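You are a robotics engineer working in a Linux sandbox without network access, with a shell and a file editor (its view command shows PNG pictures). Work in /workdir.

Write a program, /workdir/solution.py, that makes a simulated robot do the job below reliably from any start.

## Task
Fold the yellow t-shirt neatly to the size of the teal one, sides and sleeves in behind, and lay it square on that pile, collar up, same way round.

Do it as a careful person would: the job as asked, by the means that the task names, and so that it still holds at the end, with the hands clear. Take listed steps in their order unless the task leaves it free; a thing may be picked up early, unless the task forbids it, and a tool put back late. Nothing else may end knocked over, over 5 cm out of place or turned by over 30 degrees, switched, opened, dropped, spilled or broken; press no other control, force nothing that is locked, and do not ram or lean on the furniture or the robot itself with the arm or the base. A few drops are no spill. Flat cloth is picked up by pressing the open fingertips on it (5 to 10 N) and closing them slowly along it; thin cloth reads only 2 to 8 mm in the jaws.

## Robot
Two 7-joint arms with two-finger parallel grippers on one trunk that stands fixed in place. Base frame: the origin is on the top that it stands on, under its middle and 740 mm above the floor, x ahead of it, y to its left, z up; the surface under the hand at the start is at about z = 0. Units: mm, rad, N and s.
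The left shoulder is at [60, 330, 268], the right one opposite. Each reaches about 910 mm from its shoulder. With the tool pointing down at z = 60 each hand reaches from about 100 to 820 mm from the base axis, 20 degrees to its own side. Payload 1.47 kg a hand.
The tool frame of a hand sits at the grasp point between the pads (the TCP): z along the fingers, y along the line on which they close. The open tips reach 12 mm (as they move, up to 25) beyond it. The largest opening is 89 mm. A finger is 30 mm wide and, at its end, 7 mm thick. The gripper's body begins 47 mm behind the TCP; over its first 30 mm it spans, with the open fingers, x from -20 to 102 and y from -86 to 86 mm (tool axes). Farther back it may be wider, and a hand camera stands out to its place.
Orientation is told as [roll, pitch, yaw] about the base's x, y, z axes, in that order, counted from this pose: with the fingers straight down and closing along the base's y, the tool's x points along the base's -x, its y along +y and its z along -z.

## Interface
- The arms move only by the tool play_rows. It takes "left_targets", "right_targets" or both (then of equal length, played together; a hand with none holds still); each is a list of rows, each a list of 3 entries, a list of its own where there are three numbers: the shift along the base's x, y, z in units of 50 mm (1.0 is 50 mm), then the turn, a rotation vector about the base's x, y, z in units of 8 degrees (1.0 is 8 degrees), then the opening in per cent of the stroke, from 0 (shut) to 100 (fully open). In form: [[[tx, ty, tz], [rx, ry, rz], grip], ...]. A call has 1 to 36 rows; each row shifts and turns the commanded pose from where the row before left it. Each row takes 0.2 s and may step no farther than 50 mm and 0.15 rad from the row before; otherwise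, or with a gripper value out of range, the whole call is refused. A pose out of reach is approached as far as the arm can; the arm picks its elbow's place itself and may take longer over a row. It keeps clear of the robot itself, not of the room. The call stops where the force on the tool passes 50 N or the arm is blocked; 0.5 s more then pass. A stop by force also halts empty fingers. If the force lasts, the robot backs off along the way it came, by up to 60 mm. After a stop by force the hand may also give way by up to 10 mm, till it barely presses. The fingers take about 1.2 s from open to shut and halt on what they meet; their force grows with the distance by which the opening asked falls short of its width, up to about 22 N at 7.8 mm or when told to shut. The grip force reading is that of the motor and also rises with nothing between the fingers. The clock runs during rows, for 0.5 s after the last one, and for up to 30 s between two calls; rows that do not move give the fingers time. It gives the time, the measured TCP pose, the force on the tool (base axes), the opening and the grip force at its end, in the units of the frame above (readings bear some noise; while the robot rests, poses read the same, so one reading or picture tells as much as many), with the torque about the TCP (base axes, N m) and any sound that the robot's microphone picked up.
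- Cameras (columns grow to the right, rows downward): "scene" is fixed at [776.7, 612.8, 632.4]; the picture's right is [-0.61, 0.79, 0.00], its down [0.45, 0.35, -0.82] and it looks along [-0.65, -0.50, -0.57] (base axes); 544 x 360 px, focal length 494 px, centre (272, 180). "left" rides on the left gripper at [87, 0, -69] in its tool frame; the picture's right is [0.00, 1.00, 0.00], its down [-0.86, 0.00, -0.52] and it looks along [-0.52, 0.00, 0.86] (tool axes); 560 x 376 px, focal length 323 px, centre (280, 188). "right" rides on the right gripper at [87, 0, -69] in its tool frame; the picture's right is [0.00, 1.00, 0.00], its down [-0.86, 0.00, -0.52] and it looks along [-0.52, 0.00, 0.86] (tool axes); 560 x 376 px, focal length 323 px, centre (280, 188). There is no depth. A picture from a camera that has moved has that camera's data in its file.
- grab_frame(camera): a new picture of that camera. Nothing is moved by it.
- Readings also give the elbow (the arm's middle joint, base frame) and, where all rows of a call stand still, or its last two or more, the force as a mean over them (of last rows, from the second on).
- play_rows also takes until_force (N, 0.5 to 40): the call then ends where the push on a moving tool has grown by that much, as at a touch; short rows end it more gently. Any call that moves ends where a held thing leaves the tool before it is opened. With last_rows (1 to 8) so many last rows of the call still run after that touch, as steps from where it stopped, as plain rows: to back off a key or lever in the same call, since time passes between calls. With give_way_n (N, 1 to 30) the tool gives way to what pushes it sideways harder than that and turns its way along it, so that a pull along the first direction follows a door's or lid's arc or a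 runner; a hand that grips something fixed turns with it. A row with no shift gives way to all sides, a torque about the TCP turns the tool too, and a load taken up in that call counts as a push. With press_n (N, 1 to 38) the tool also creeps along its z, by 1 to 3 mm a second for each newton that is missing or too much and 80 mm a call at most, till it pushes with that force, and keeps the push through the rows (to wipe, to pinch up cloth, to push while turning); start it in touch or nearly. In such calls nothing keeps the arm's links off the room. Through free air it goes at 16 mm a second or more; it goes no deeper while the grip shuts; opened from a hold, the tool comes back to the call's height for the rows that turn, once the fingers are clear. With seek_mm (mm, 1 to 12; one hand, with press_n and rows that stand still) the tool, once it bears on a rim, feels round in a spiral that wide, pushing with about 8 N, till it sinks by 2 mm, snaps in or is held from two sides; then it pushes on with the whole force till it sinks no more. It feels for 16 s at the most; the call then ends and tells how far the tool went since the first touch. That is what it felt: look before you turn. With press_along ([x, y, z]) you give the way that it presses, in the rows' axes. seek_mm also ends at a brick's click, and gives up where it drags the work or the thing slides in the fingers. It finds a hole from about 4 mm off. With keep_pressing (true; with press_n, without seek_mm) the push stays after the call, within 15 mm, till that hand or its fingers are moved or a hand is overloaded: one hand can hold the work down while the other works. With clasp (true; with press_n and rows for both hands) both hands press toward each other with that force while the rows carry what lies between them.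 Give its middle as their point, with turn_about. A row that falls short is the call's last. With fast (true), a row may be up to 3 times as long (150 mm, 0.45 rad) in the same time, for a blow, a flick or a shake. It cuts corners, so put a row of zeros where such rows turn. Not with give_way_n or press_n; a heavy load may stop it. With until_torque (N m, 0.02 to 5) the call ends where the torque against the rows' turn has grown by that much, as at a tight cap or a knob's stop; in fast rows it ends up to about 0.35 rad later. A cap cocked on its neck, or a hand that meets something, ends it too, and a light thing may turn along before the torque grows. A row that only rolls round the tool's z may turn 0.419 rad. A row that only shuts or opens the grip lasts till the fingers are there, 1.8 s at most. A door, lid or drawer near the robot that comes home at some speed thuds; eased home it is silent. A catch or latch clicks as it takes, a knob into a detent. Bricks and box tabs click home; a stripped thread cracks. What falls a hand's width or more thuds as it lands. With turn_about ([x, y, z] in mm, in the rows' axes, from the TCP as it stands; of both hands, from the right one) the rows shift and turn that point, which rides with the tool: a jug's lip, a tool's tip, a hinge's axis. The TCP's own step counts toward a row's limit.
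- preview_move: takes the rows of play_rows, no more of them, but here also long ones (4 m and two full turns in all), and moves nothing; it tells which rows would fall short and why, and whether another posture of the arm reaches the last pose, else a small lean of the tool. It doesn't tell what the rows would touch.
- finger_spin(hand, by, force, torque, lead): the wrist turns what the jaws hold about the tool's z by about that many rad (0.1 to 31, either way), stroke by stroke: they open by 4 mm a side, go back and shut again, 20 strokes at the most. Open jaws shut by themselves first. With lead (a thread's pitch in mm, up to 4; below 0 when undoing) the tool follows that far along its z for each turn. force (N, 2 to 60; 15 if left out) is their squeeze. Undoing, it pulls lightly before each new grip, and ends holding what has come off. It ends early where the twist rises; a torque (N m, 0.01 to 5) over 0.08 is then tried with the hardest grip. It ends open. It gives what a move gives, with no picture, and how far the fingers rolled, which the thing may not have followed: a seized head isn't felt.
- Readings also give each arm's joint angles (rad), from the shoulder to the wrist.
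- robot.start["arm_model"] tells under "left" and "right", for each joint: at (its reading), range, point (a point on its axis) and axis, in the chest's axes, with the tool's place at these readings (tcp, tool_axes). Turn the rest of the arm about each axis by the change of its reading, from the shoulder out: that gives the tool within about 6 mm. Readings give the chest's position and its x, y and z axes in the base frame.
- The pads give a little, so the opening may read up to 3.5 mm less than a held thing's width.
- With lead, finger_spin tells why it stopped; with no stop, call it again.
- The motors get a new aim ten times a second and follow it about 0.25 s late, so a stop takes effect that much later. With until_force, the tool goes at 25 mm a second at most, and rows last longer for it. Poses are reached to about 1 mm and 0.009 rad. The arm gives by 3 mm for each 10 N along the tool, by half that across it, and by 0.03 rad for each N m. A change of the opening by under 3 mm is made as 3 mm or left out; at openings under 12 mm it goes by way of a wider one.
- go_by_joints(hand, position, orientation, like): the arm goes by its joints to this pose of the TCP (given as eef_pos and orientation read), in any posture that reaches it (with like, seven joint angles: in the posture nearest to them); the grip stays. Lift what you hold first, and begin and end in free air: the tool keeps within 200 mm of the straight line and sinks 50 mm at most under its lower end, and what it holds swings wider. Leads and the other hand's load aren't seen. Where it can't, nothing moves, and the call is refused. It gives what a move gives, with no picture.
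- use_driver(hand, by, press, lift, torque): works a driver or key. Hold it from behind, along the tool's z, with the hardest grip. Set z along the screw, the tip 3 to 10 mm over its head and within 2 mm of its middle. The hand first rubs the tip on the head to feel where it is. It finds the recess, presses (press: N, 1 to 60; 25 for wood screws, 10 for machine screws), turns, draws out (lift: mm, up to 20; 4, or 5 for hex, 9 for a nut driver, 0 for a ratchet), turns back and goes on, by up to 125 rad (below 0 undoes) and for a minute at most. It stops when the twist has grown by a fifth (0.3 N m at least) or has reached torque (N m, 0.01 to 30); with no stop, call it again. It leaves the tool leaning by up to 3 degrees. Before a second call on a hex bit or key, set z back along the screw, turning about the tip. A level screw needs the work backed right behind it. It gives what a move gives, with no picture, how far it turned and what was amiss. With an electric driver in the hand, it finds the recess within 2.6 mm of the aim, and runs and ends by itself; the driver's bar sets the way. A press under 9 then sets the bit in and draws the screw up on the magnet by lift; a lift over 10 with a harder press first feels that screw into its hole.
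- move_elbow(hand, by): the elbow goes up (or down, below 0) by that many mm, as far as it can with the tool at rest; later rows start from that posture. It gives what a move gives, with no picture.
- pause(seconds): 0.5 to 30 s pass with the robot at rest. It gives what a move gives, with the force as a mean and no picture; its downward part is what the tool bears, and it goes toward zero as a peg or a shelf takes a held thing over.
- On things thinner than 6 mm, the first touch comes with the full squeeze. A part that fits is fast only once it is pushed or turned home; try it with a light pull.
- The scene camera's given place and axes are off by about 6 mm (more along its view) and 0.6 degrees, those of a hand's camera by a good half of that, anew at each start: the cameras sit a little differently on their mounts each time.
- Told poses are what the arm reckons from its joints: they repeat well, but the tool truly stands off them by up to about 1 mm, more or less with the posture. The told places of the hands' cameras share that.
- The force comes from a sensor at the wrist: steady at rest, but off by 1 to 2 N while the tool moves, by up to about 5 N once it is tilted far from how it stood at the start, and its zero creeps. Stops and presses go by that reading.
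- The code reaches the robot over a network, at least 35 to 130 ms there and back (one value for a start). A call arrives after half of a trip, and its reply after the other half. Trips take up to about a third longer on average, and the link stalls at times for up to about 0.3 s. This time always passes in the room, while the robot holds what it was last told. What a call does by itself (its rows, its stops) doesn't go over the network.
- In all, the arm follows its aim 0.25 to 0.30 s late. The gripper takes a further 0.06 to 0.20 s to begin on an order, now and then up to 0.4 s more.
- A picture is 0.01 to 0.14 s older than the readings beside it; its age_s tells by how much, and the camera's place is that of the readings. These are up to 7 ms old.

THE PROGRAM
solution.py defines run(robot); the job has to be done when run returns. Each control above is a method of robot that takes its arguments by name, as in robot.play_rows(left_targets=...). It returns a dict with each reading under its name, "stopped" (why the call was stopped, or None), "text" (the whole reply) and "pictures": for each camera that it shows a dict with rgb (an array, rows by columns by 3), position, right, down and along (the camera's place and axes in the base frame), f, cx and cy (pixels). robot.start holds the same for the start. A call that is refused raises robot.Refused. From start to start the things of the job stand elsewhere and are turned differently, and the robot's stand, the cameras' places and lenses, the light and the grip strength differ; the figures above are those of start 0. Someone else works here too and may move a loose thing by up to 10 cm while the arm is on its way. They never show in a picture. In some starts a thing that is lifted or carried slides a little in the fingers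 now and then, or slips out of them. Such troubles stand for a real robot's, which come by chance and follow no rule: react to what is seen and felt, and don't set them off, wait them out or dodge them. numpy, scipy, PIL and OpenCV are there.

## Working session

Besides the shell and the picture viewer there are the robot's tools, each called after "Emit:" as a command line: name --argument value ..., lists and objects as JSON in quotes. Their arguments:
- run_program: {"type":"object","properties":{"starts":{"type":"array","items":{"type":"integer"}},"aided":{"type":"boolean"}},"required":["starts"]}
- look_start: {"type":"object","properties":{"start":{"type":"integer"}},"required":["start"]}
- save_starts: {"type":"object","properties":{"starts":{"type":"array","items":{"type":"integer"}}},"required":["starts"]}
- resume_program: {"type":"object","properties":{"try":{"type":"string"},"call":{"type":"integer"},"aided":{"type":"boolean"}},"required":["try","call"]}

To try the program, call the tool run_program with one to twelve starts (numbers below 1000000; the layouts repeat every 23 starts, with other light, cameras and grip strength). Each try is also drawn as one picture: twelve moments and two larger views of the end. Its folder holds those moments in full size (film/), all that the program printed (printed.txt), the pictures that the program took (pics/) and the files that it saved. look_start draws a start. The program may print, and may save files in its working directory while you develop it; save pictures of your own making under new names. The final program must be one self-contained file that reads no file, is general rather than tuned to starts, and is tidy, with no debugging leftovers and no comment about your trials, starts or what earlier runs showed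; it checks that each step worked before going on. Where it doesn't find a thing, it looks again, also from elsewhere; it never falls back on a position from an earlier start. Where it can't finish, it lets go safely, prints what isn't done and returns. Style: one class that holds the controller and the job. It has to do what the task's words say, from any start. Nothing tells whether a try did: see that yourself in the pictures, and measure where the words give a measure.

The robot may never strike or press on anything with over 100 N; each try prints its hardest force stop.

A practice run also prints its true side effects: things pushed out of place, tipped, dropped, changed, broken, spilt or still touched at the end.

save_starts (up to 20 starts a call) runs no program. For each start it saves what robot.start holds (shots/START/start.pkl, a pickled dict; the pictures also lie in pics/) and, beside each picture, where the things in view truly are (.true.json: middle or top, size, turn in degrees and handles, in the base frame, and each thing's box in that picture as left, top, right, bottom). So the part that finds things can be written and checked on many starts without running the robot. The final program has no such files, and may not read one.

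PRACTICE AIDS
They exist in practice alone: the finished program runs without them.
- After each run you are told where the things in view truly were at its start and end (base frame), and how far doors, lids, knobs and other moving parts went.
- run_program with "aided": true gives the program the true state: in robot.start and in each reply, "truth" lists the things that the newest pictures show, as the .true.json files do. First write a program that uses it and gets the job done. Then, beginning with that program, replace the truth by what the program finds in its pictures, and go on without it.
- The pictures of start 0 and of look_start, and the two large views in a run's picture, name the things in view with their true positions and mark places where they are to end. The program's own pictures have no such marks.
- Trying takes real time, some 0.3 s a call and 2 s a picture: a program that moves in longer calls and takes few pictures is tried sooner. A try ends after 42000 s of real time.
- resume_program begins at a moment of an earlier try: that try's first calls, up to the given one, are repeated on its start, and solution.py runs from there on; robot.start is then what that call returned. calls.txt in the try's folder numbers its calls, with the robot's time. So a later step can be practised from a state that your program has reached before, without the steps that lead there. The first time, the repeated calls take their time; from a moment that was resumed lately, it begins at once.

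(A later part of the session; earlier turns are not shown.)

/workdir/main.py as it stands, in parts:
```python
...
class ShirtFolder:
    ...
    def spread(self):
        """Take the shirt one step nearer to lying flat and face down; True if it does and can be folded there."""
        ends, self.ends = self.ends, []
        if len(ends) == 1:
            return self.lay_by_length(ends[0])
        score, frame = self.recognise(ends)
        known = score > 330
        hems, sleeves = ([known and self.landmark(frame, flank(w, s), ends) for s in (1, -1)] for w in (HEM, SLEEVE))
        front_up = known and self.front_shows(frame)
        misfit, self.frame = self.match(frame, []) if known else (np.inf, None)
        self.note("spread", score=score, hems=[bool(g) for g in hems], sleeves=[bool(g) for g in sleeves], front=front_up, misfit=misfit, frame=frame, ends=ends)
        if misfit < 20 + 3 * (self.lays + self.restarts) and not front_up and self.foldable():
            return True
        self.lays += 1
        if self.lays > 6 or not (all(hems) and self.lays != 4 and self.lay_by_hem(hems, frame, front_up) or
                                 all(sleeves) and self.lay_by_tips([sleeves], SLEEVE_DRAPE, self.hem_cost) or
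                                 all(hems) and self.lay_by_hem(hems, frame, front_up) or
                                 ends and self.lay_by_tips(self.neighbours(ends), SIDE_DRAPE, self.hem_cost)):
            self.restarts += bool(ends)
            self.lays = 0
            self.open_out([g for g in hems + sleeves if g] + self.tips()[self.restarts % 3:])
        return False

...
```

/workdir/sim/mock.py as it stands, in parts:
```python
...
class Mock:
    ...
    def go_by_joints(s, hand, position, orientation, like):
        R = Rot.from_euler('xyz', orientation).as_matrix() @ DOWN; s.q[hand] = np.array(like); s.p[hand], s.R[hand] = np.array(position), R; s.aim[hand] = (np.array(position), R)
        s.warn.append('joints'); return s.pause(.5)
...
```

View /tmp/s.png

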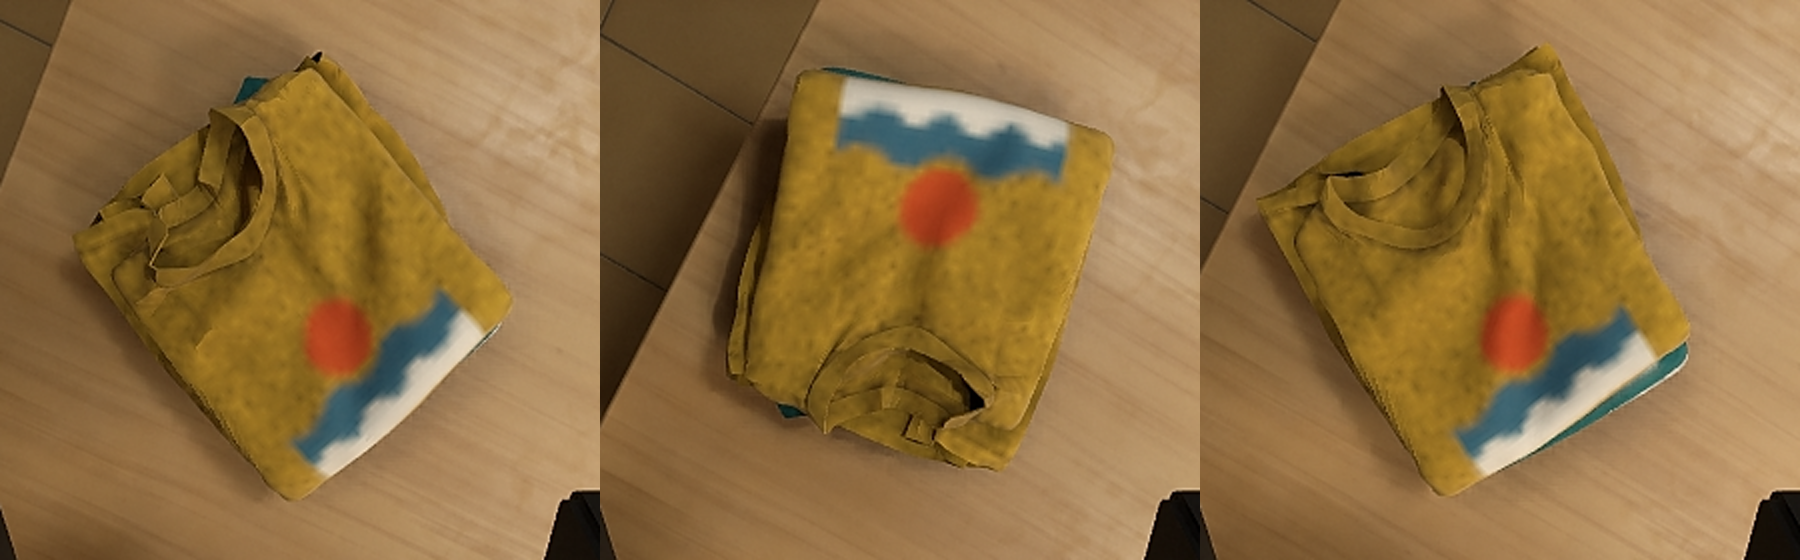

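```bash
cd /workdir
for d in runs/010_start*; do echo "== $d $(grep -c . $d/log.txt)"; grep "^NOTE" $d/log.txt | cut -d' ' -f3- | sed -e 's/ends=.*at /at /' -e 's/score=/s/' -e 's/hems=/h/' -e 's/sleeves=/s/' -e 's/1\.0/1/g' -e 's/0\.0/0/g' -e 's/misfit=/m/' -e 's/ends=.*//' | cut -c1-95 | head -24; done
```

```text
== runs/010_start0 274
spread s-1840 h[0, 0] s[0, 0] front=0 minf at (683+305j) -176
drawn s4416 
drawn s421.52 
drawn s467.7 
spread s680 h[1, 1] s[0, 1] front=0 m199.15 at (89-99j) -47
hitch the fingers caught no cloth 
spread s-652.0 h[0, 0] s[0, 0] front=0 minf at (93-104j) -47
drawn s488.11 
spread s716.0 h[1, 0] s[1, 1] front=1 m190.84 at (458-363j) 153
spread s828.0 h[1, 1] s[1, 1] front=0 m100.57 at (38-324j) 2
spread s940 h[1, 1] s[0, 0] front=1 m29.43 at (430-258j) 109
spread s940 h[1, 1] s[0, 1] front=1 m16.78 at (406-273j) 106
spread s1100 h[1, 1] s[0, 1] front=1 m107 at (453-268j) 110
spread s1040 h[1, 1] s[0, 0] front=1 m11.51 at (452-265j) 109
spread s1120 h[1, 1] s[0, 1] front=1 m7.3 at (430-264j) 107
end 
== runs/010_start10 364
spread s-2116.0 h[0, 0] s[0, 0] front=0 minf at (800+14j) 147
drawn s434.56 
drawn s498.99 
spread s728.0 h[0, 1] s[1, 1] front=0 m1515 at (301-16j) -0
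spread s848.0 h[1, 1] s[1, 1] front=0 m99.23 at (170+210j) -18
spread s1032.0 h[1, 1] s[1, 0] front=0 m13.02 at (239+15j) 10
fold folds=[1] m14.17 box=[283.33, 441.23] at (238+23j) 9
fold folds=[1, -1] m14.54 box=[208.35, 437.61] at (237+29j) 8
hitch the fingers caught no cloth 
fold folds=[1, -1] m16.9 box=[206.11, 425.78] at (239+29j) 8
hitch the fingers caught no cloth 
fold folds=[1, -1] m209 box=[207.14, 423.25] at (239+31j) 7
hitch the fingers caught no cloth 
fold folds=[1, -1] m19.74 box=[208.25, 421.66] at (240+32j) 7
hitch the fingers caught no cloth 
fold folds=[1, -1] m21.72 box=[208.63, 422.15] at (240+35j) 7
hitch the fingers caught no cloth 
fold folds=[1, -1] m26.14 box=[209.35, 420.55] at (240+35j) 7
hitch the fingers caught no cloth 
fold folds=[1, -1] m27.44 box=[209.07, 420.55] at (239+36j) 6
hitch the fingers caught no cloth 
fold folds=[1, -1] m26.34 box=[209.13, 420.94] at (241+37j) 6
hitch the fingers caught no cloth 
fold folds=[1, -1] m26.61 box=[208.45, 419.86] at (239+38j) 6
== runs/010_start13 144
spread s-1904.0 h[0, 0] s[0, 0] front=0 minf at (814-14j) 157
drawn s466.8 
spread s784.0 h[1, 1] s[1, 0] front=0 m150.16 at (714+49j) -157
spread s1120 h[1, 1] s[0, 1] front=0 m10.86 at (655+69j) -179
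sleeve  at (654+70j) -179
fold folds=[1] m34.01 box=[289.42, 427.83] at (658+17j) 174
fold folds=[1, -1] m54.97 box=[184.27, 426.5] at (658+38j) 173
fold folds=[1, -1, 0] m37.19 box=[185.1, 268.51] at (659+53j) 179
pile low=[-6.76, 7.75] high=[8.23, 37.67] at (777+328j) -63
== runs/010_start14 200
spread s-1796.0 h[0, 0] s[0, 0] front=0 minf at (766+406j) -179
drawn s431.75 
drawn s446.58 
spread s504.0 h[1, 1] s[0, 1] front=1 m127.53 at (692-122j) 142
spread s156.0 h[0, 0] s[0, 0] front=0 minf at (190+16j) -3
spread s408.0 h[1, 0] s[1, 0] front=0 m105.97 at (93-235j) 38
spread s332.0 h[1, 1] s[0, 1] front=1 m60.8 at (172+145j) -47
spread s1044.0 h[1, 1] s[0, 1] front=0 m18.67 at (669+3j) -179
fold folds=[1] m15.48 box=[329.57, 433.67] at (675+4j) -179
fold folds=[1, -1] m13.64 box=[188.03, 431.23] at (671+23j) -176
fold folds=[1, -1, 0] m19.75 box=[182.52, 213.77] at (667+30j) -173
pile low=[-30.44, 53.5] high=[-27.72, 162.08] at (443+637j) -17
== runs/010_start15 290
spread s-1532.0 h[0, 0] s[0, 0] front=0 minf at (707-136j) 136
drawn s442.87 
drawn s440.63 
spread s424.0 h[0, 1] s[0, 1] front=0 m123.5 at (373+332j) -127
spread s124.0 h[0, 0] s[0, 0] front=0 minf at (156+27j) 23
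spread s676.0 h[1, 1] s[1, 0] front=1 m74.79 at (221+1j) 62
spread s836.0 h[1, 1] s[1, 1] front=1 m27.97 at (167+8j) 23
spread s1088.0 h[1, 1] s[0, 1] front=0 m14.19 at (529+241j) -140
spread s1112.0 h[1, 1] s[0, 0] front=0 m8.4 at (534+249j) -140
spread s1160 h[1, 1] s[0, 0] front=0 m9.47 at (540+252j) -140
drawn s479.03 
spread s700 h[1, 0] s[1, 1] front=0 m179.68 at (410-50j) 121
spread s876.0 h[1, 1] s[1, 1] front=1 m103.54 at (177+305j) -27
end 
== runs/010_start16 276
spread s-1444.0 h[0, 0] s[0, 0] front=0 minf at (470-95j) 10
drawn s441.47 
drawn s501.14 
spread s764.0 h[1, 0] s[1, 1] front=1 m139.59 at (386+70j) -77
spread s1116.0 h[1, 1] s[1, 1] front=1 m21.13 at (232+200j) -42
spread s1468.0 h[1, 1] s[1, 1] front=0 m9.31 at (541-163j) 152
spread s1220 h[1, 1] s[0, 1] front=0 m9.47 at (549-157j) 154
spread s1136.0 h[1, 1] s[1, 1] front=0 m9.15 at (538-169j) 151
spread s1112.0 h[1, 1] s[0, 1] front=0 m9.72 at (543-146j) 155
spread s1264.0 h[1, 1] s[0, 1] front=0 m9.0 at (543-162j) 153
drawn s501.25 
spread s628.0 h[0, 1] s[1, 1] front=1 m144.68 at (227-116j) -1
spread s828.0 h[1, 1] s[1, 1] front=0 m86.96 at (606+255j) -141
end 
== runs/010_start18 168
spread s-1420 h[0, 0] s[0, 0] front=0 minf at (853+44j) -160
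drawn s455.37 
drawn s504.33 
spread s736.0 h[1, 0] s[1, 1] front=1 m213.09 at (531-255j) 149
spread s760 h[1, 1] s[1, 1] front=0 m125.1 at (140-247j) 15
spread s1004.0 h[1, 1] s[0, 1] front=0 m12.99 at (266-111j) 10
fold folds=[1] m46.22 box=[309.52, 436.66] at (277-123j) 11
fold folds=[1, -1] m42.64 box=[199.56, 434.0] at (279-130j) 13
fold folds=[1, -1, 0] m10.6 box=[198.67, 234.93] at (281-137j) 18
pile low=[27.91, 45.23] high=[143.91, 33.63] at (512+231j) 14
== runs/010_start19 355
spread s-1792.0 h[0, 0] s[0, 0] front=0 minf at (546-245j) 49
drawn s446.32 
drawn s501.66 
spread s744.0 h[0, 1] s[1, 1] front=0 m190.45 at (426+4j) -101
spread s872.0 h[1, 1] s[1, 1] front=1 m84.64 at (126-247j) 10
spread s1248.0 h[1, 1] s[1, 1] front=0 m13.91 at (705-81j) -180
fold folds=[1] m8.81 box=[332.15, 438.89] at (702-69j) -177
hitch the fingers caught no cloth 
fold folds=[1] m21.81 box=[334.99, 435.56] at (705-77j) -178
hitch the fingers caught no cloth 
fold folds=[1] m20.44 box=[327.09, 434.81] at (709-86j) -179
hitch stopped in row 5 (left hand): the held thing left the tool; the commanded pose is now the
fold folds=[1] m15.3 box=[320.4, 433.08] at (707-91j) -180
hitch stopped in row 5 (left hand): the held thing left the tool; the commanded pose is now the
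fold folds=[1] m11.9 box=[321.56, 436.55] at (709-98j) 179
hitch stopped in row 5 (left hand): the held thing left the tool; the commanded pose is now the
fold folds=[1] m13.45 box=[313.01, 430] at (708-112j) 177
hitch stopped in row 5 (left hand): the held thing left the tool; the commanded pose is now the
fold folds=[1] m15.53 box=[315.2, 434.02] at (709-114j) 177
fold folds=[1, -1] m12.32 box=[196.01, 4411] at (711-84j) -179
hitch the fingers caught no cloth 
fold folds=[1, -1] m23.56 box=[196.78, 426.39] at (715-86j) -180
hitch the fingers caught no cloth 
fold folds=[1, -1] m25.19 box=[198.04, 421.73] at (715-88j) -180
== runs/010_start20 165
spread s-1792.0 h[0, 0] s[0, 0] front=0 minf at (805+27j) -157
drawn s434.75 
drawn s452.38 
spread s584.0 h[0, 1] s[1, 1] front=0 m148.41 at (253-221j) 8
spread s1020 h[1, 1] s[1, 1] front=1 m16.87 at (747-104j) 176
spread s1172.0 h[1, 1] s[1, 1] front=0 m14.2 at (258-115j) 12
fold folds=[1] m23.52 box=[329.45, 439.5] at (267-125j) 14
fold folds=[1, -1] m17.35 box=[187.97, 443.56] at (266-123j) 14
fold folds=[1, -1, 0] m17.05 box=[189.58, 224.98] at (266-129j) 17
pile low=[39.15, 47.73] high=[114.01, 129.68] at (395+279j) -21
== runs/010_start21 241
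spread s-1612.0 h[0, 0] s[0, 0] front=0 minf at (556-342j) 140
drawn s460.54 
drawn s483.31 
spread s376.0 h[0, 1] s[0, 1] front=0 m130.5 at (270-278j) 17
spread s844.0 h[1, 1] s[0, 1] front=0 m17.54 at (300-294j) 72
spread s948.0 h[1, 1] s[0, 0] front=0 m12.58 at (145-9j) -8
fold folds=[1] m12.45 box=[301.26, 432.44] at (147-20j) -7
fold folds=[1, -1] m11.73 box=[198.0, 441.11] at (151-20j) -6
fold folds=[1, -1, 0] m12.72 box=[193.96, 228.02] at (153-20j) -5
hitch the fingers caught no cloth 
fold folds=[1, -1, 0] m12.91 box=[194.94, 226.43] at (166-27j) -2
hitch stopped in row 10 (left hand): the held thing left the tool; the commanded pose is now th
fold folds=[1, -1] m90.79 box=[189.97, 354.24] at (121-74j) 18
hitch the fingers caught no cloth 
fold folds=[1, -1] m93.87 box=[191.77, 338.72] at (146-66j) 18
hitch the fingers caught no cloth 
fold folds=[1, -1, 0] m100.64 box=[194.92, 331.2] at (206-44j) 17
pile low=[-16.92, -21.31] high=[38.1, 106.42] at (464+261j) -33
== runs/010_start3 397
spread s-2264.0 h[0, 0] s[0, 0] front=0 minf at (-135+18j) 17
drawn s448.68 
drawn s498.14 
spread s652.0 h[0, 1] s[1, 1] front=0 m145.62 at (379+19j) 38
spread s876.0 h[1, 1] s[1, 1] front=0 m124.53 at (137+251j) -9
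spread s996.0 h[1, 1] s[1, 0] front=0 m13.35 at (272+205j) -12
fold folds=[1] m10.97 box=[2805, 441.43] at (277+211j) -12
hitch stopped in row 7 (right hand): the held thing left the tool; the commanded pose is now th
fold folds=[1] m114 box=[264.14, 437.46] at (277+212j) -12
hitch the fingers caught no cloth 
hitch no clear way for the arms 
hitch no clear way for the arms 
hitch no clear way for the arms 
hitch no clear way for the arms 
hitch no clear way for the arms 
hitch no clear way for the arms 
hitch no clear way for the arms 
hitch no clear way for the arms 
hitch no clear way for the arms 
hitch no clear way for the arms 
hitch no clear way for the arms 
hitch no clear way for the arms 
hitch no clear way for the arms 
hitch no clear way for the arms 
== runs/010_start4 239
spread s-1524.0 h[0, 0] s[0, 0] front=0 minf at (380-499j) 84
drawn s432.93 
drawn s417.03 
drawn s3919 
drawn s398.38 
spread s56.0 h[0, 0] s[0, 0] front=0 minf at (625-39j) -88
spread s256.0 h[0, 0] s[0, 0] front=0 minf at (400-72j) 68
spread s680 h[1, 1] s[1, 1] front=0 m53.23 at (718-103j) 161
spread s944.0 h[1, 1] s[0, 0] front=0 m13.58 at (609+2j) 179
sleeve  at (607+2j) 179
fold folds=[1] m16.8 box=[298.65, 434.76] at (605-1j) 179
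sleeve  at (605-1j) 179
fold folds=[1, -1] m30.4 box=[182.95, 430.54] at (602-1j) 178
fold folds=[1, -1, 0] m11.71 box=[193.97, 233.63] at (600+6j) 178
pile low=[-8.92, -16.89] high=[21.11, -15.67] at (740-196j) -89
```

```bash
cd /workdir && grep -n "NOTE" runs/010_start19/log.txt | cut -c1-60 | sed -n 6,24p | tr '\n' ';'; echo; awk '/^NOTE 7 /,/^NOTE 13 /' runs/010_start19/log.txt | grep -v "truth\|pile\|look/\|park" | cut -c1-210; echo ......; awk '/^NOTE 18 /,/^NOTE 23 /' runs/010_start19/log.txt | grep -v "truth\|pile\|look/\|park" | cut -c1-210; echo; echo START10;  awk '/^NOTE 8 /,/^NOTE 11 /' runs/010_start10/log.txt | grep -v "truth\|pile\|look/\|park" | cut -c1-210; echo START3; awk '/^NOTE 7 /,/^NOTE 12 /' runs/010_start3/log.txt | grep -v "truth\|pile\|look/" | cut -c1-250 | head -40
```

```text
100:NOTE 6 spread score=1248.0 hems=[1.0, 1.0] sleeves=[1.0,;115:NOTE 7 fold folds=[1.0] misfit=8.81 box=[332.15, 438.89];124:NOTE 8 hitch the fingers caught no cloth ;134:NOTE 9 fold folds=[1.0] misfit=21.81 box=[334.99, 435.56;143:NOTE 10 hitch the fingers caught no cloth ;153:NOTE 11 fold folds=[1.0] misfit=20.44 box=[327.09, 434.8;162:NOTE 12 hitch stopped in row 5 (left hand): the held thi;171:NOTE 13 fold folds=[1.0] misfit=15.3 box=[320.4, 433.08];180:NOTE 14 hitch stopped in row 5 (left hand): the held thi;190:NOTE 15 fold folds=[1.0] misfit=11.9 box=[321.56, 436.55;200:NOTE 16 hitch stopped in row 5 (left hand): the held thi;209:NOTE 17 fold folds=[1.0] misfit=13.45 box=[313.01, 430.0;220:NOTE 18 hitch stopped in row 5 (left hand): the held thi;230:NOTE 19 fold folds=[1.0] misfit=15.53 box=[315.2, 434.02;248:NOTE 20 fold folds=[1.0, -1.0] misfit=12.32 box=[196.01,;257:NOTE 21 hitch the fingers caught no cloth ;266:NOTE 22 fold folds=[1.0, -1.0] misfit=23.56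 box=[196.78,;275:NOTE 23 hitch the fingers caught no cloth ;284:NOTE 24 fold folds=[1.0, -1.0] misfit=25.19 box=[198.04,;
NOTE 7 fold folds=[1.0] misfit=8.81 box=[332.15, 438.89] at (702-69j) -177
  #179 [5021|278.5] fold_side/flip/take n=28 L[595, -299, 94] F[0, -1, 0] w41.6/0 R[308, -240, 99] F[0, 0, 0] w34.0/0
  sight left (603-315j) (2-4j)
  sight right (308-240j) 0j
  #182 [5045|280.1] fold_side/flip/take n=4 L[595, -303, 27] F[0, 0, 4] w43.2/0 R[309, -240, 30] F[0, 0, 0] w34.0/0
  #183 [5082|281.5] step/fold_side/flip/take/pinch n=4 L[597, -305, 23] F[0, 0, 3] w43.6/0 R[310, -240, 26] F[0, 1, 7] w34.3/1
  #184 [5128|282.9] step/fold_side/flip/take/pinch n=4 L[599, -307, 21] F[0, 1, 4] w43.9/0 R[310, -240, 26] F[0, 1, 7] w34.3/1
  #185 [5215|285.5] step/fold_side/flip/take/pinch n=7 L[600, -299, 26] F[-2, -2, 13] w0.0/18 R[309, -227, 26] F[1, -2, 6] w2.6/4
NOTE 8 hitch the fingers caught no cloth 
  #186 [5298|288.4] let_go n=3 L[601, -299, 29] F[1, -1, 3] w45.9/0 R[310, -227, 26] F[0, 0, 0] w44.6/0
  #187 [5327|289.7] let_go n=3 L[601, -299, 29] F[0, -1, 3] w45.9/0 R[310, -227, 26] F[0, 0, 0] w44.6/0
NOTE 9 fold folds=[1.0] misfit=21.81 box=[334.99, 435.56] at (705-77j) -178
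  #206 [5456|324.7] fold_side/flip/take n=28 L[594, -308, 93] F[0, 0, 0] w42.2/0 R[308, -233, 99] F[0, 0, 0] w33.7/0
  sight left (604-323j) (8+0j)
  sight right (309-232j) (-4+2j)
  #209 [5480|326.4] fold_side/flip/take n=4 L[602, -307, 28] F[1, 0, 4] w43.6/0 R[306, -230, 29] F[0, 0, 0] w33.7/0
  #210 [5514|327.8] step/fold_side/flip/take/pinch n=4 L[604, -309, 25] F[0, 1, 3] w44.6/0 R[307, -229, 25] F[-2, 1, 9] w34.3/1
  #211 [5550|329.2] step/fold_side/flip/take/pinch n=4 L[606, -311, 24] F[0, 1, 5] w44.6/0 R[306, -229, 26] F[0, 1, 7] w34.0/1
  #212 [5625|331.7] step/fold_side/flip/take/pinch n=7 L[608, -302, 25] F[-3, -1, 12] w0.0/18 R[306, -217, 26] F[0, -2, 7] w2.6/6
NOTE 10 hitch the fingers caught no cloth 
  #213 [5695|334.7] let_go n=3 L[609, -303, 29] F[1, -1, 3] w45.9/0 R[306, -217, 27] F[0, 0, 0] w44.6/0
  #214 [5725|335.9] let_go n=3 L[609, -303, 29] F[0, -1, 3] w45.9/0 R[306, -217, 27] F[0, 0, 0] w44.6/0
NOTE 11 fold folds=[1.0] misfit=20.44 box=[327.09, 434.81] at (709-86j) -179
  #233 [5837|370.8] fold_side/flip/take n=28 L[595, -305, 94] F[0, 0, 0] w41.9/0 R[312, -234, 100] F[0, 0, 0] w33.7/0
  sight left (604-322j) (8+0j)
  sight right (312-234j) 0j
  #236 [5869|373.5] fold_side/flip/take n=5 L[601, -307, 25] F[1, 0, 4] w43.6/0 R[313, -235, 30] F[0, 0, 0] w33.7/0
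  #237 [5901|374.9] step/fold_side/flip/take/pinch n=4 L[602, -308, 23] F[-1, 1, 5] w43.9/0 R[314, -234, 25] F[-2, 2, 9] w34.6/1
  #238 [5963|377.1] step/fold_side/flip/take/pinch n=7 L[606, -299, 25] F[-3, -1, 11] w2.0/5 R[313, -222, 26] F[1, -1, 6] w2.6/4
  #239 [5995|378.5] step/fold_side/flip n=13 L[602, -237, 68] F[0, 0, 0] w0.0/0 R[311, -207, 47] F[0, 0, 0] w2.6/3 STOP stopped in row 5 (left hand): the held thing left the tool; the commanded pose is now the 
NOTE 12 hitch stopped in row 5 (left hand): the held thing left the tool; the commanded pose is now the measured one 
  #240 [6029|381.4] let_go n=3 L[600, -238, 67] F[0, 0, 0] w44.9/0 R[311, -208, 47] F[0, 0, 0] w45.2/0
  #241 [6033|382.6] let_go n=3 L[600, -238, 67] F[0, 0, 0] w44.9/0 R[311, -208, 47] F[0, 0, 0] w45.2/0
NOTE 13 fold folds=[1.0] misfit=15.3 box=[320.4, 433.08] at (707-91j) -180
......
NOTE 18 hitch stopped in row 5 (left hand): the held thing left the tool; the commanded pose is now the measured one 
  #318 [7013|507.5] let_go n=3 L[584, -244, 63] F[0, 0, 0] w44.9/0 R[297, -207, 50] F[0, 0, 0] w45.2/0
  #319 [7016|508.7] let_go n=3 L[585, -244, 63] F[0, 0, 0] w44.9/0 R[297, -207, 50] F[0, 0, 0] w45.2/0
NOTE 19 fold folds=[1.0] misfit=15.53 box=[315.2, 434.02] at (709-114j) 177
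  #338 [7101|541.5] fold_side/flip/take n=28 L[570, -315, 94] F[0, 0, 0] w41.9/0 R[301, -237, 98] F[0, 0, 0] w34.3/0
  sight left (578-331j) (6-4j)
  sight right (302-237j) (-2+2j)
  #341 [7123|543.4] fold_side/flip/take n=4 L[575, -320, 29] F[1, 0, 4] w43.2/0 R[300, -235, 31] F[0, 0, 0] w34.3/0
  #342 [7159|544.8] step/fold_side/flip/take/pinch n=4 L[576, -323, 25] F[0, 1, 3] w43.6/0 R[302, -234, 25] F[-2, 1, 8] w35.3/1
  #343 [7191|546.2] step/fold_side/flip/take/pinch n=4 L[578, -324, 22] F[0, 1, 3] w43.9/0 R[302, -234, 25] F[0, 1, 7] w34.6/1
  #344 [7218|547.6] step/fold_side/flip/take/pinch n=4 L[580, -327, 19] F[0, 1, 4] w43.6/0 R[302, -233, 25] F[-1, 1, 8] w35.3/1
  #345 [7270|549.6] step/fold_side/flip/take/pinch n=7 L[584, -318, 21] F[-2, -2, 9] w17.2/17 R[302, -222, 26] F[-1, -2, 9] w3.3/6
  #346 [7379|553.6] step/fold_side/flip n=13 L[598, -99, 30] F[-1, -2, 6] w3.3/5 R[302, -151, 35] F[0, 0, 0] w3.3/5
  #348 [7467|556.5] flip/release/release n=2 L[598, -100, 31] F[0, 1, 1] w30.0/0 R[302, -151, 35] F[0, 0, 0] w30.0/0
  #349 [7502|558.3] flip/release/release n=5 L[600, -57, 98] F[0, 0, 0] w30.4/0 R[303, -119, 110] F[0, 0, 0] w30.0/0
NOTE 20 fold folds=[1.0, -1.0] misfit=12.32 box=[196.01, 441.01] at (711-84j) -179
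  #365 [7570|583.2] fold_half/flip/take n=22 L[697, -10, 100] F[0, 0, 0] w39.6/0 R[686, -164, 99] F[0, 0, 0] w39.9/0
  sight left (700-13j) (8+4j)
  sight right (686-164j) (8+2j)
  #368 [7603|585.7] fold_half/flip/take n=4 L[703, -8, 34] F[0, 0, 0] w39.6/0 R[694, -162, 35] F[0, 0, 0] w39.9/0
  #369 [7636|587.1] step/fold_half/flip/take/pinch n=4 L[705, -9, 30] F[-2, 1, 6] w39.9/1 R[694, -162, 25] F[0, 0, 3] w39.9/0
  #370 [7671|588.5] step/fold_half/flip/take/pinch n=4 L[705, -9, 30] F[-2, 1, 7] w39.9/1 R[694, -162, 24] F[0, 0, 6] w40.3/1
  #371 [7732|590.5] step/fold_half/flip/take/pinch n=7 L[690, -10, 28] F[1, 0, 5] w0.0/17 R[679, -161, 26] F[2, 0, 6] w1.7/22
NOTE 21 hitch the fingers caught no cloth 
  #372 [7814|593.8] let_go n=3 L[690, -10, 30] F[0, 0, 3] w45.2/0 R[679, -161, 25] F[1, 0, 0] w44.9/0
  #373 [7839|595.0] let_go n=3 L[690, -10, 30] F[0, 0, 3] w45.2/1 R[679, -161, 25] F[0, 0, 0] w44.9/0
NOTE 22 fold folds=[1.0, -1.0] misfit=23.56 box=[196.78, 426.39] at (715-86j) -180
  #389 [7939|623.4] fold_half/flip/take n=22 L[692, -16, 100] F[0, 0, -1] w39.6/0 R[677, -166, 100] F[0, 0, -1] w40.3/0
  sight left (695-18j) (10+6j)
  sight right (678-166j) (12+0j)
  #392 [7974|625.8] fold_half/flip/take n=4 L[700, -11, 34] F[0, 0, 0] w39.6/0 R[689, -166, 35] F[0, 0, 0] w40.3/0
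  #393 [8007|627.2] step/fold_half/flip/take/pinch n=4 L[703, -12, 30] F[-1, 1, 6] w39.9/0 R[690, -166, 25] F[0, 0, 3] w40.9/0
  #394 [8042|628.6] step/fold_half/flip/take/pinch n=4 L[703, -12, 30] F[-2, 1, 6] w39.9/1 R[691, -166, 24] F[-1, 0, 8] w41.2/2
  #395 [8095|630.6] step/fold_half/flip/take/pinch n=7 L[688, -12, 29] F[1, 0, 6] w2.0/23 R[674, -165, 25] F[1, 1, 5] w0.0/18
NOTE 23 hitch the fingers caught no cloth 

START10
NOTE 8 fold folds=[1.0, -1.0] misfit=14.54 box=[208.35, 437.61] at (237+29j) 8
  #207 [5640|321.4] fold_half/flip/take n=16 L[248, 113, 99] F[0, 0, 0] w40.0/0 R[255, -50, 99] F[0, 0, 0] w39.6/0
  sight left (247+114j) (-8+2j)
  sight right (254-50j) (-6+2j)
  #210 [5673|324.4] fold_half/flip/take n=4 L[240, 116, 35] F[0, 0, 0] w40.0/0 R[247, -48, 35] F[0, 0, 0] w39.6/0
  #211 [5707|325.9] step/fold_half/flip/take/pinch n=4 L[240, 115, 28] F[1, 1, 5] w40.4/1 R[248, -48, 27] F[0, -2, 6] w39.6/0
  #212 [5764|327.9] step/fold_half/flip/take/pinch n=7 L[257, 117, 28] F[0, 1, 7] w0.0/22 R[264, -44, 28] F[-2, -1, 8] w1.6/28
NOTE 9 hitch the fingers caught no cloth 
  #213 [5861|332.1] let_go n=3 L[256, 117, 29] F[1, 0, 0] w45.2/0 R[265, -44, 29] F[0, 0, 0] w45.2/0
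  #214 [5892|333.3] let_go n=3 L[256, 117, 29] F[1, 0, 1] w45.2/0 R[265, -44, 29] F[0, 0, 0] w45.2/0
NOTE 10 fold folds=[1.0, -1.0] misfit=16.9 box=[206.11, 425.78] at (239+29j) 8
  #230 [5996|358.9] fold_half/flip/take n=16 L[257, 113, 99] F[0, 0, 0] w39.6/0 R[264, -46, 100] F[0, 0, 0] w40.0/0
  sight left (258+114j) (-10+4j)
  sight right (264-47j) (-6+0j)
  #233 [6020|360.8] fold_half/flip/take n=4 L[249, 118, 35] F[0, 0, 0] w39.6/0 R[259, -48, 35] F[0, 0, 0] w40.0/0
  #234 [6064|362.2] step/fold_half/flip/take/pinch n=4 L[250, 117, 28] F[0, 1, 6] w39.6/1 R[261, -46, 27] F[1, -2, 7] w40.4/1
  #235 [6139|364.2] step/fold_half/flip/take/pinch n=7 L[266, 119, 28] F[0, 0, 7] w0.0/23 R[276, -44, 28] F[-2, -1, 8] w1.6/28
NOTE 11 hitch the fingers caught no cloth 
START3
NOTE 7 fold folds=[1.0] misfit=10.97 box=[280.05, 441.43] at (277+211j) -12
  #185 [5350|288.5] fold_side/flip/take n=28 L[418, 364, 100] F[0, 0, 0] w42.3/0 R[685, 270, 86] F[0, -1, 0] w33.9/0
  sight left (417+368j) (-4-2j)
  sight right (701+285j) 0j
  #188 [5385|290.5] fold_side/flip/take n=5 L[412, 362, 30] F[0, 0, 1] w42.3/0 R[688, 274, 28] F[0, -2, 8] w34.3/0
  #189 [5436|291.9] step/fold_side/flip/take/pinch n=4 L[413, 362, 29] F[-1, 0, 6] w42.7/1 R[688, 274, 28] F[-2, -2, 9] w34.3/0
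  #190 [5505|293.7] step/fold_side/flip/take/pinch n=7 L[411, 348, 31] F[0, 0, 3] w3.8/28 R[688, 265, 24] F[0, 0, 2] w0.0/22 STOP stopped in row 7 (right hand): the held thing left the tool; the commanded pose is now the measured one
NOTE 8 hitch stopped in row 7 (right hand): the held thing left the tool; the commanded pose is now the measured one 
  #191 [5567|295.8] let_go n=3 L[411, 347, 30] F[1, 0, 1] w44.4/0 R[688, 267, 31] F[0, 2, 8] w44.8/0
  #192 [5599|297.0] let_go n=3 L[411, 347, 30] F[1, 0, 1] w44.4/0 R[688, 267, 31] F[0, 2, 7] w44.8/0
  #194 [5647|303.9] let_go/park n=30 L[259, 568, 323] F[0, 0, 0] w88.9/0 R[258, -570, 315] F[-1, 0, 0] w88.9/0
  #204 [5699|318.9] step/park n=13 L[260, 567, 324] F[0, 0, 0] w88.9/0
NOTE 9 fold folds=[1.0] misfit=11.04 box=[264.14, 437.46] at (277+212j) -12
  #208 [5721|327.1] fold_side/flip/take n=28 L[414, 351, 100] F[0, 0, 0] w42.3/0 R[688, 270, 84] F[0, 0, -1] w33.9/0
  sight left (415+355j) (-6+0j)
  sight right (704+284j) 0j
  #211 [5769|329.8] fold_side/flip/take n=5 L[409, 351, 30] F[1, 0, 2] w42.3/0 R[692, 271, 29] F[0, -2, 7] w34.3/0
  #212 [5819|331.6] step/fold_side/flip/take/pinch n=4 L[409, 351, 28] F[0, 0, 6] w42.7/1 R[692, 273, 28] F[-2, -2, 8] w34.3/0
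  #213 [5875|333.6] step/fold_side/flip/take/pinch n=7 L[406, 335, 30] F[1, 1, 6] w4.9/19 R[692, 264, 24] F[-2, -2, 7] w0.0/22
NOTE 10 hitch the fingers caught no cloth 
  #214 [5972|336.9] let_go n=3 L[406, 336, 31] F[0, 0, 0] w44.4/0 R[691, 267, 31] F[0, 1, 6] w44.8/0
  #215 [5999|338.1] let_go n=3 L[406, 336, 31] F[0, 0, 0] w44.4/0 R[691, 267, 31] F[0, 1, 6] w44.8/0
  #216 preview let_go/park/feasible: right hand would fall short: row 1, 2, 3, 4, 5 (row 1: joint 4 at its end (1 is at the shoulder); short by 28.0 mm and 0.0 rad; another posture of the arm reaches the last pose)
  #218 [6108|342.1] let_go/park n=12 L[259, 566, 321] F[0, 0, 0] w88.9/0
  #219 preview let_go/park/feasible: right hand would fall short: row 1, 2, 3, 4, 5 (row 1: joint 4 at its end (1 is at the shoulder); short by 31.0 mm and 0.0 rad; another posture of the arm reaches the last pose)
NOTE 11 hitch no clear way for the arms 
  #228 [6362|350.7] let_go n=3 L[259, 566, 321] F[0, 0, 0] w44.8/0 R[693, 266, 31] F[-1, 1, 6] w44.8/0
  #229 [6390|351.9] let_go n=3 L[259, 566, 321] F[0, 0, 0] w44.8/0 R[693, 266, 31] F[-1, 1, 6] w44.8/0
  #230 preview let_go/park/feasible: right hand would fall short: row 1, 2, 3, 4, 5 (row 1: joint 4 at its end (1 is at the shoulder); short by 31.0 mm and 0.0 rad; another posture of the arm reaches the last pose)
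  #231 preview let_go/park/feasible: right hand would fall short: row 1, 2, 3, 4, 5 (row 1: joint 4 at its end (1 is at the shoulder); short by 31.0 mm and 0.0 rad; another posture of the arm reaches the last pose)
NOTE 12 hitch no clear way for the arms 
```

```bash
cd /workdir && grep -n "_GRASP =\|PRESS =" main_010.py; grep -H "^variant" runs/010_start*/log.txt | sed 's/runs.010_//; s/.log.txt//' | tr '\n' ';'
```

```text
167:    PRESS = 7.0
168:    SIDE_GRASP = (20.0, 34.0)
169:    HEM_GRASP = (24.0, 40.0)
170:    PACKET_GRASP = (45.0, 65.0)
172:    CORNER_GRASP = (34.0, 50.0)
start0:variant PACKET_WIPE 1.0;start0:variant ARC 0.25;start0:variant LEAN 0.6;start0:variant MISFIT 150.0;start10:variant HALF_END -1;start10:variant HALF_ARC 0.18;start10:variant PACKET_GRASP (32.0, 52.0);start10:variant ARC 0.42;start10:variant MISFIT 150.0;start13:variant PACKET_WIPE 1.0;start13:variant SIDE_GRASP (26.0, 42.0);start13:variant HALF_ARC 0.22;start13:variant ROLL 0.5;start13:variant MISFIT 150.0;start14:variant PACKET_GRASP (60.0, 80.0);start14:variant PACKET_WIPE 1.0;start14:variant MISFIT 150.0;start15:variant END 1;start15:variant PACKET_GRASP (60.0, 80.0);start15:variant SIDE_GRASP (26.0, 42.0);start15:variant MISFIT 150.0;start16:variant HALF_END -1;start16:variant HEM_GRASP (36.0, 52.0);start16:variant END 1;start16:variant MISFIT 150.0;start18:variant STACK (2, 1);start18:variant MISFIT 150.0;start19:variant HALF_END -1;start19:variant STACK (2, 1);start19:variant ARC 0.25;start19:variant MISFIT 150.0;start20:variant MISFIT 150.0;start21:variant PACKET_GRASP (32.0, 52.0);start21:variant SIDE_GRASP (15.0, 30.0);start21:variant HALF_WIPE 0.0;start21:variant WIPE 0.0;start21:variant MISFIT 150.0;start3:variant HALF_END -1;start3:variant PACKET_GRASP (60.0, 80.0);start3:variant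 PACKET_WIPE 1.0;start3:variant MISFIT 150.0;start4:variant TOGETHER False;start4:variant END 1;start4:variant MISFIT 150.0;
```

```bash
cd /workdir && cat sheet.py; python3 - <<'E'
import re,glob,cv2,numpy as np
rows=[]
for s in (13,14,18,20,21,4):
    d=f'runs/010_start{s}'; L=[l for l in open(d+'/log.txt') if l.startswith('NOTE')]
    idx=[int(l.split()[1]) for l in L if l.split()[2]=='fold'][:3]
    first=max(int(l.split()[1]) for l in L if l.split()[2]=='spread')
    ims=[cv2.imread(f'{d}/note{k:02d}.png')[50:590,50:590] for k in [first]+idx]
    ims=[cv2.resize(i,(400,400),interpolation=cv2.INTER_AREA) for i in ims]
    cv2.putText(ims[0],str(s),(5,25),0,.9,(255,255,255),2)
    rows.append(np.hstack(ims))
cv2.imwrite('/tmp/s.png',np.vstack(rows[:3])); cv2.imwrite('/tmp/s2.png',np.vstack(rows[3:]))
E
```

```text
import sys, cv2, numpy as np
def sheet(files, out, cols=4, w=480):
    ims=[]
    for f in files:
        im=cv2.imread(f); im=cv2.resize(im,(w,int(im.shape[0]*w/im.shape[1])),interpolation=cv2.INTER_AREA)
        cv2.putText(im,'/'.join(f.split('/')[-2:])[-28:],(3,im.shape[0]-6),0,.45,(255,255,255),1); ims.append(im)
    h=max(i.shape[0] for i in ims); ims=[np.pad(i,((0,h-i.shape[0]),(0,0),(0,0))) for i in ims]
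    cols=min(cols,len(ims)); ims+=[ims[0]*0]*(-len(ims)%cols)
    cv2.imwrite(out,np.vstack([np.hstack(ims[i:i+cols]) for i in range(0,len(ims),cols)]))
if __name__=='__main__': sheet(sys.argv[3:],'/tmp/s.png',int(sys.argv[1]),int(sys.argv[2]))
```

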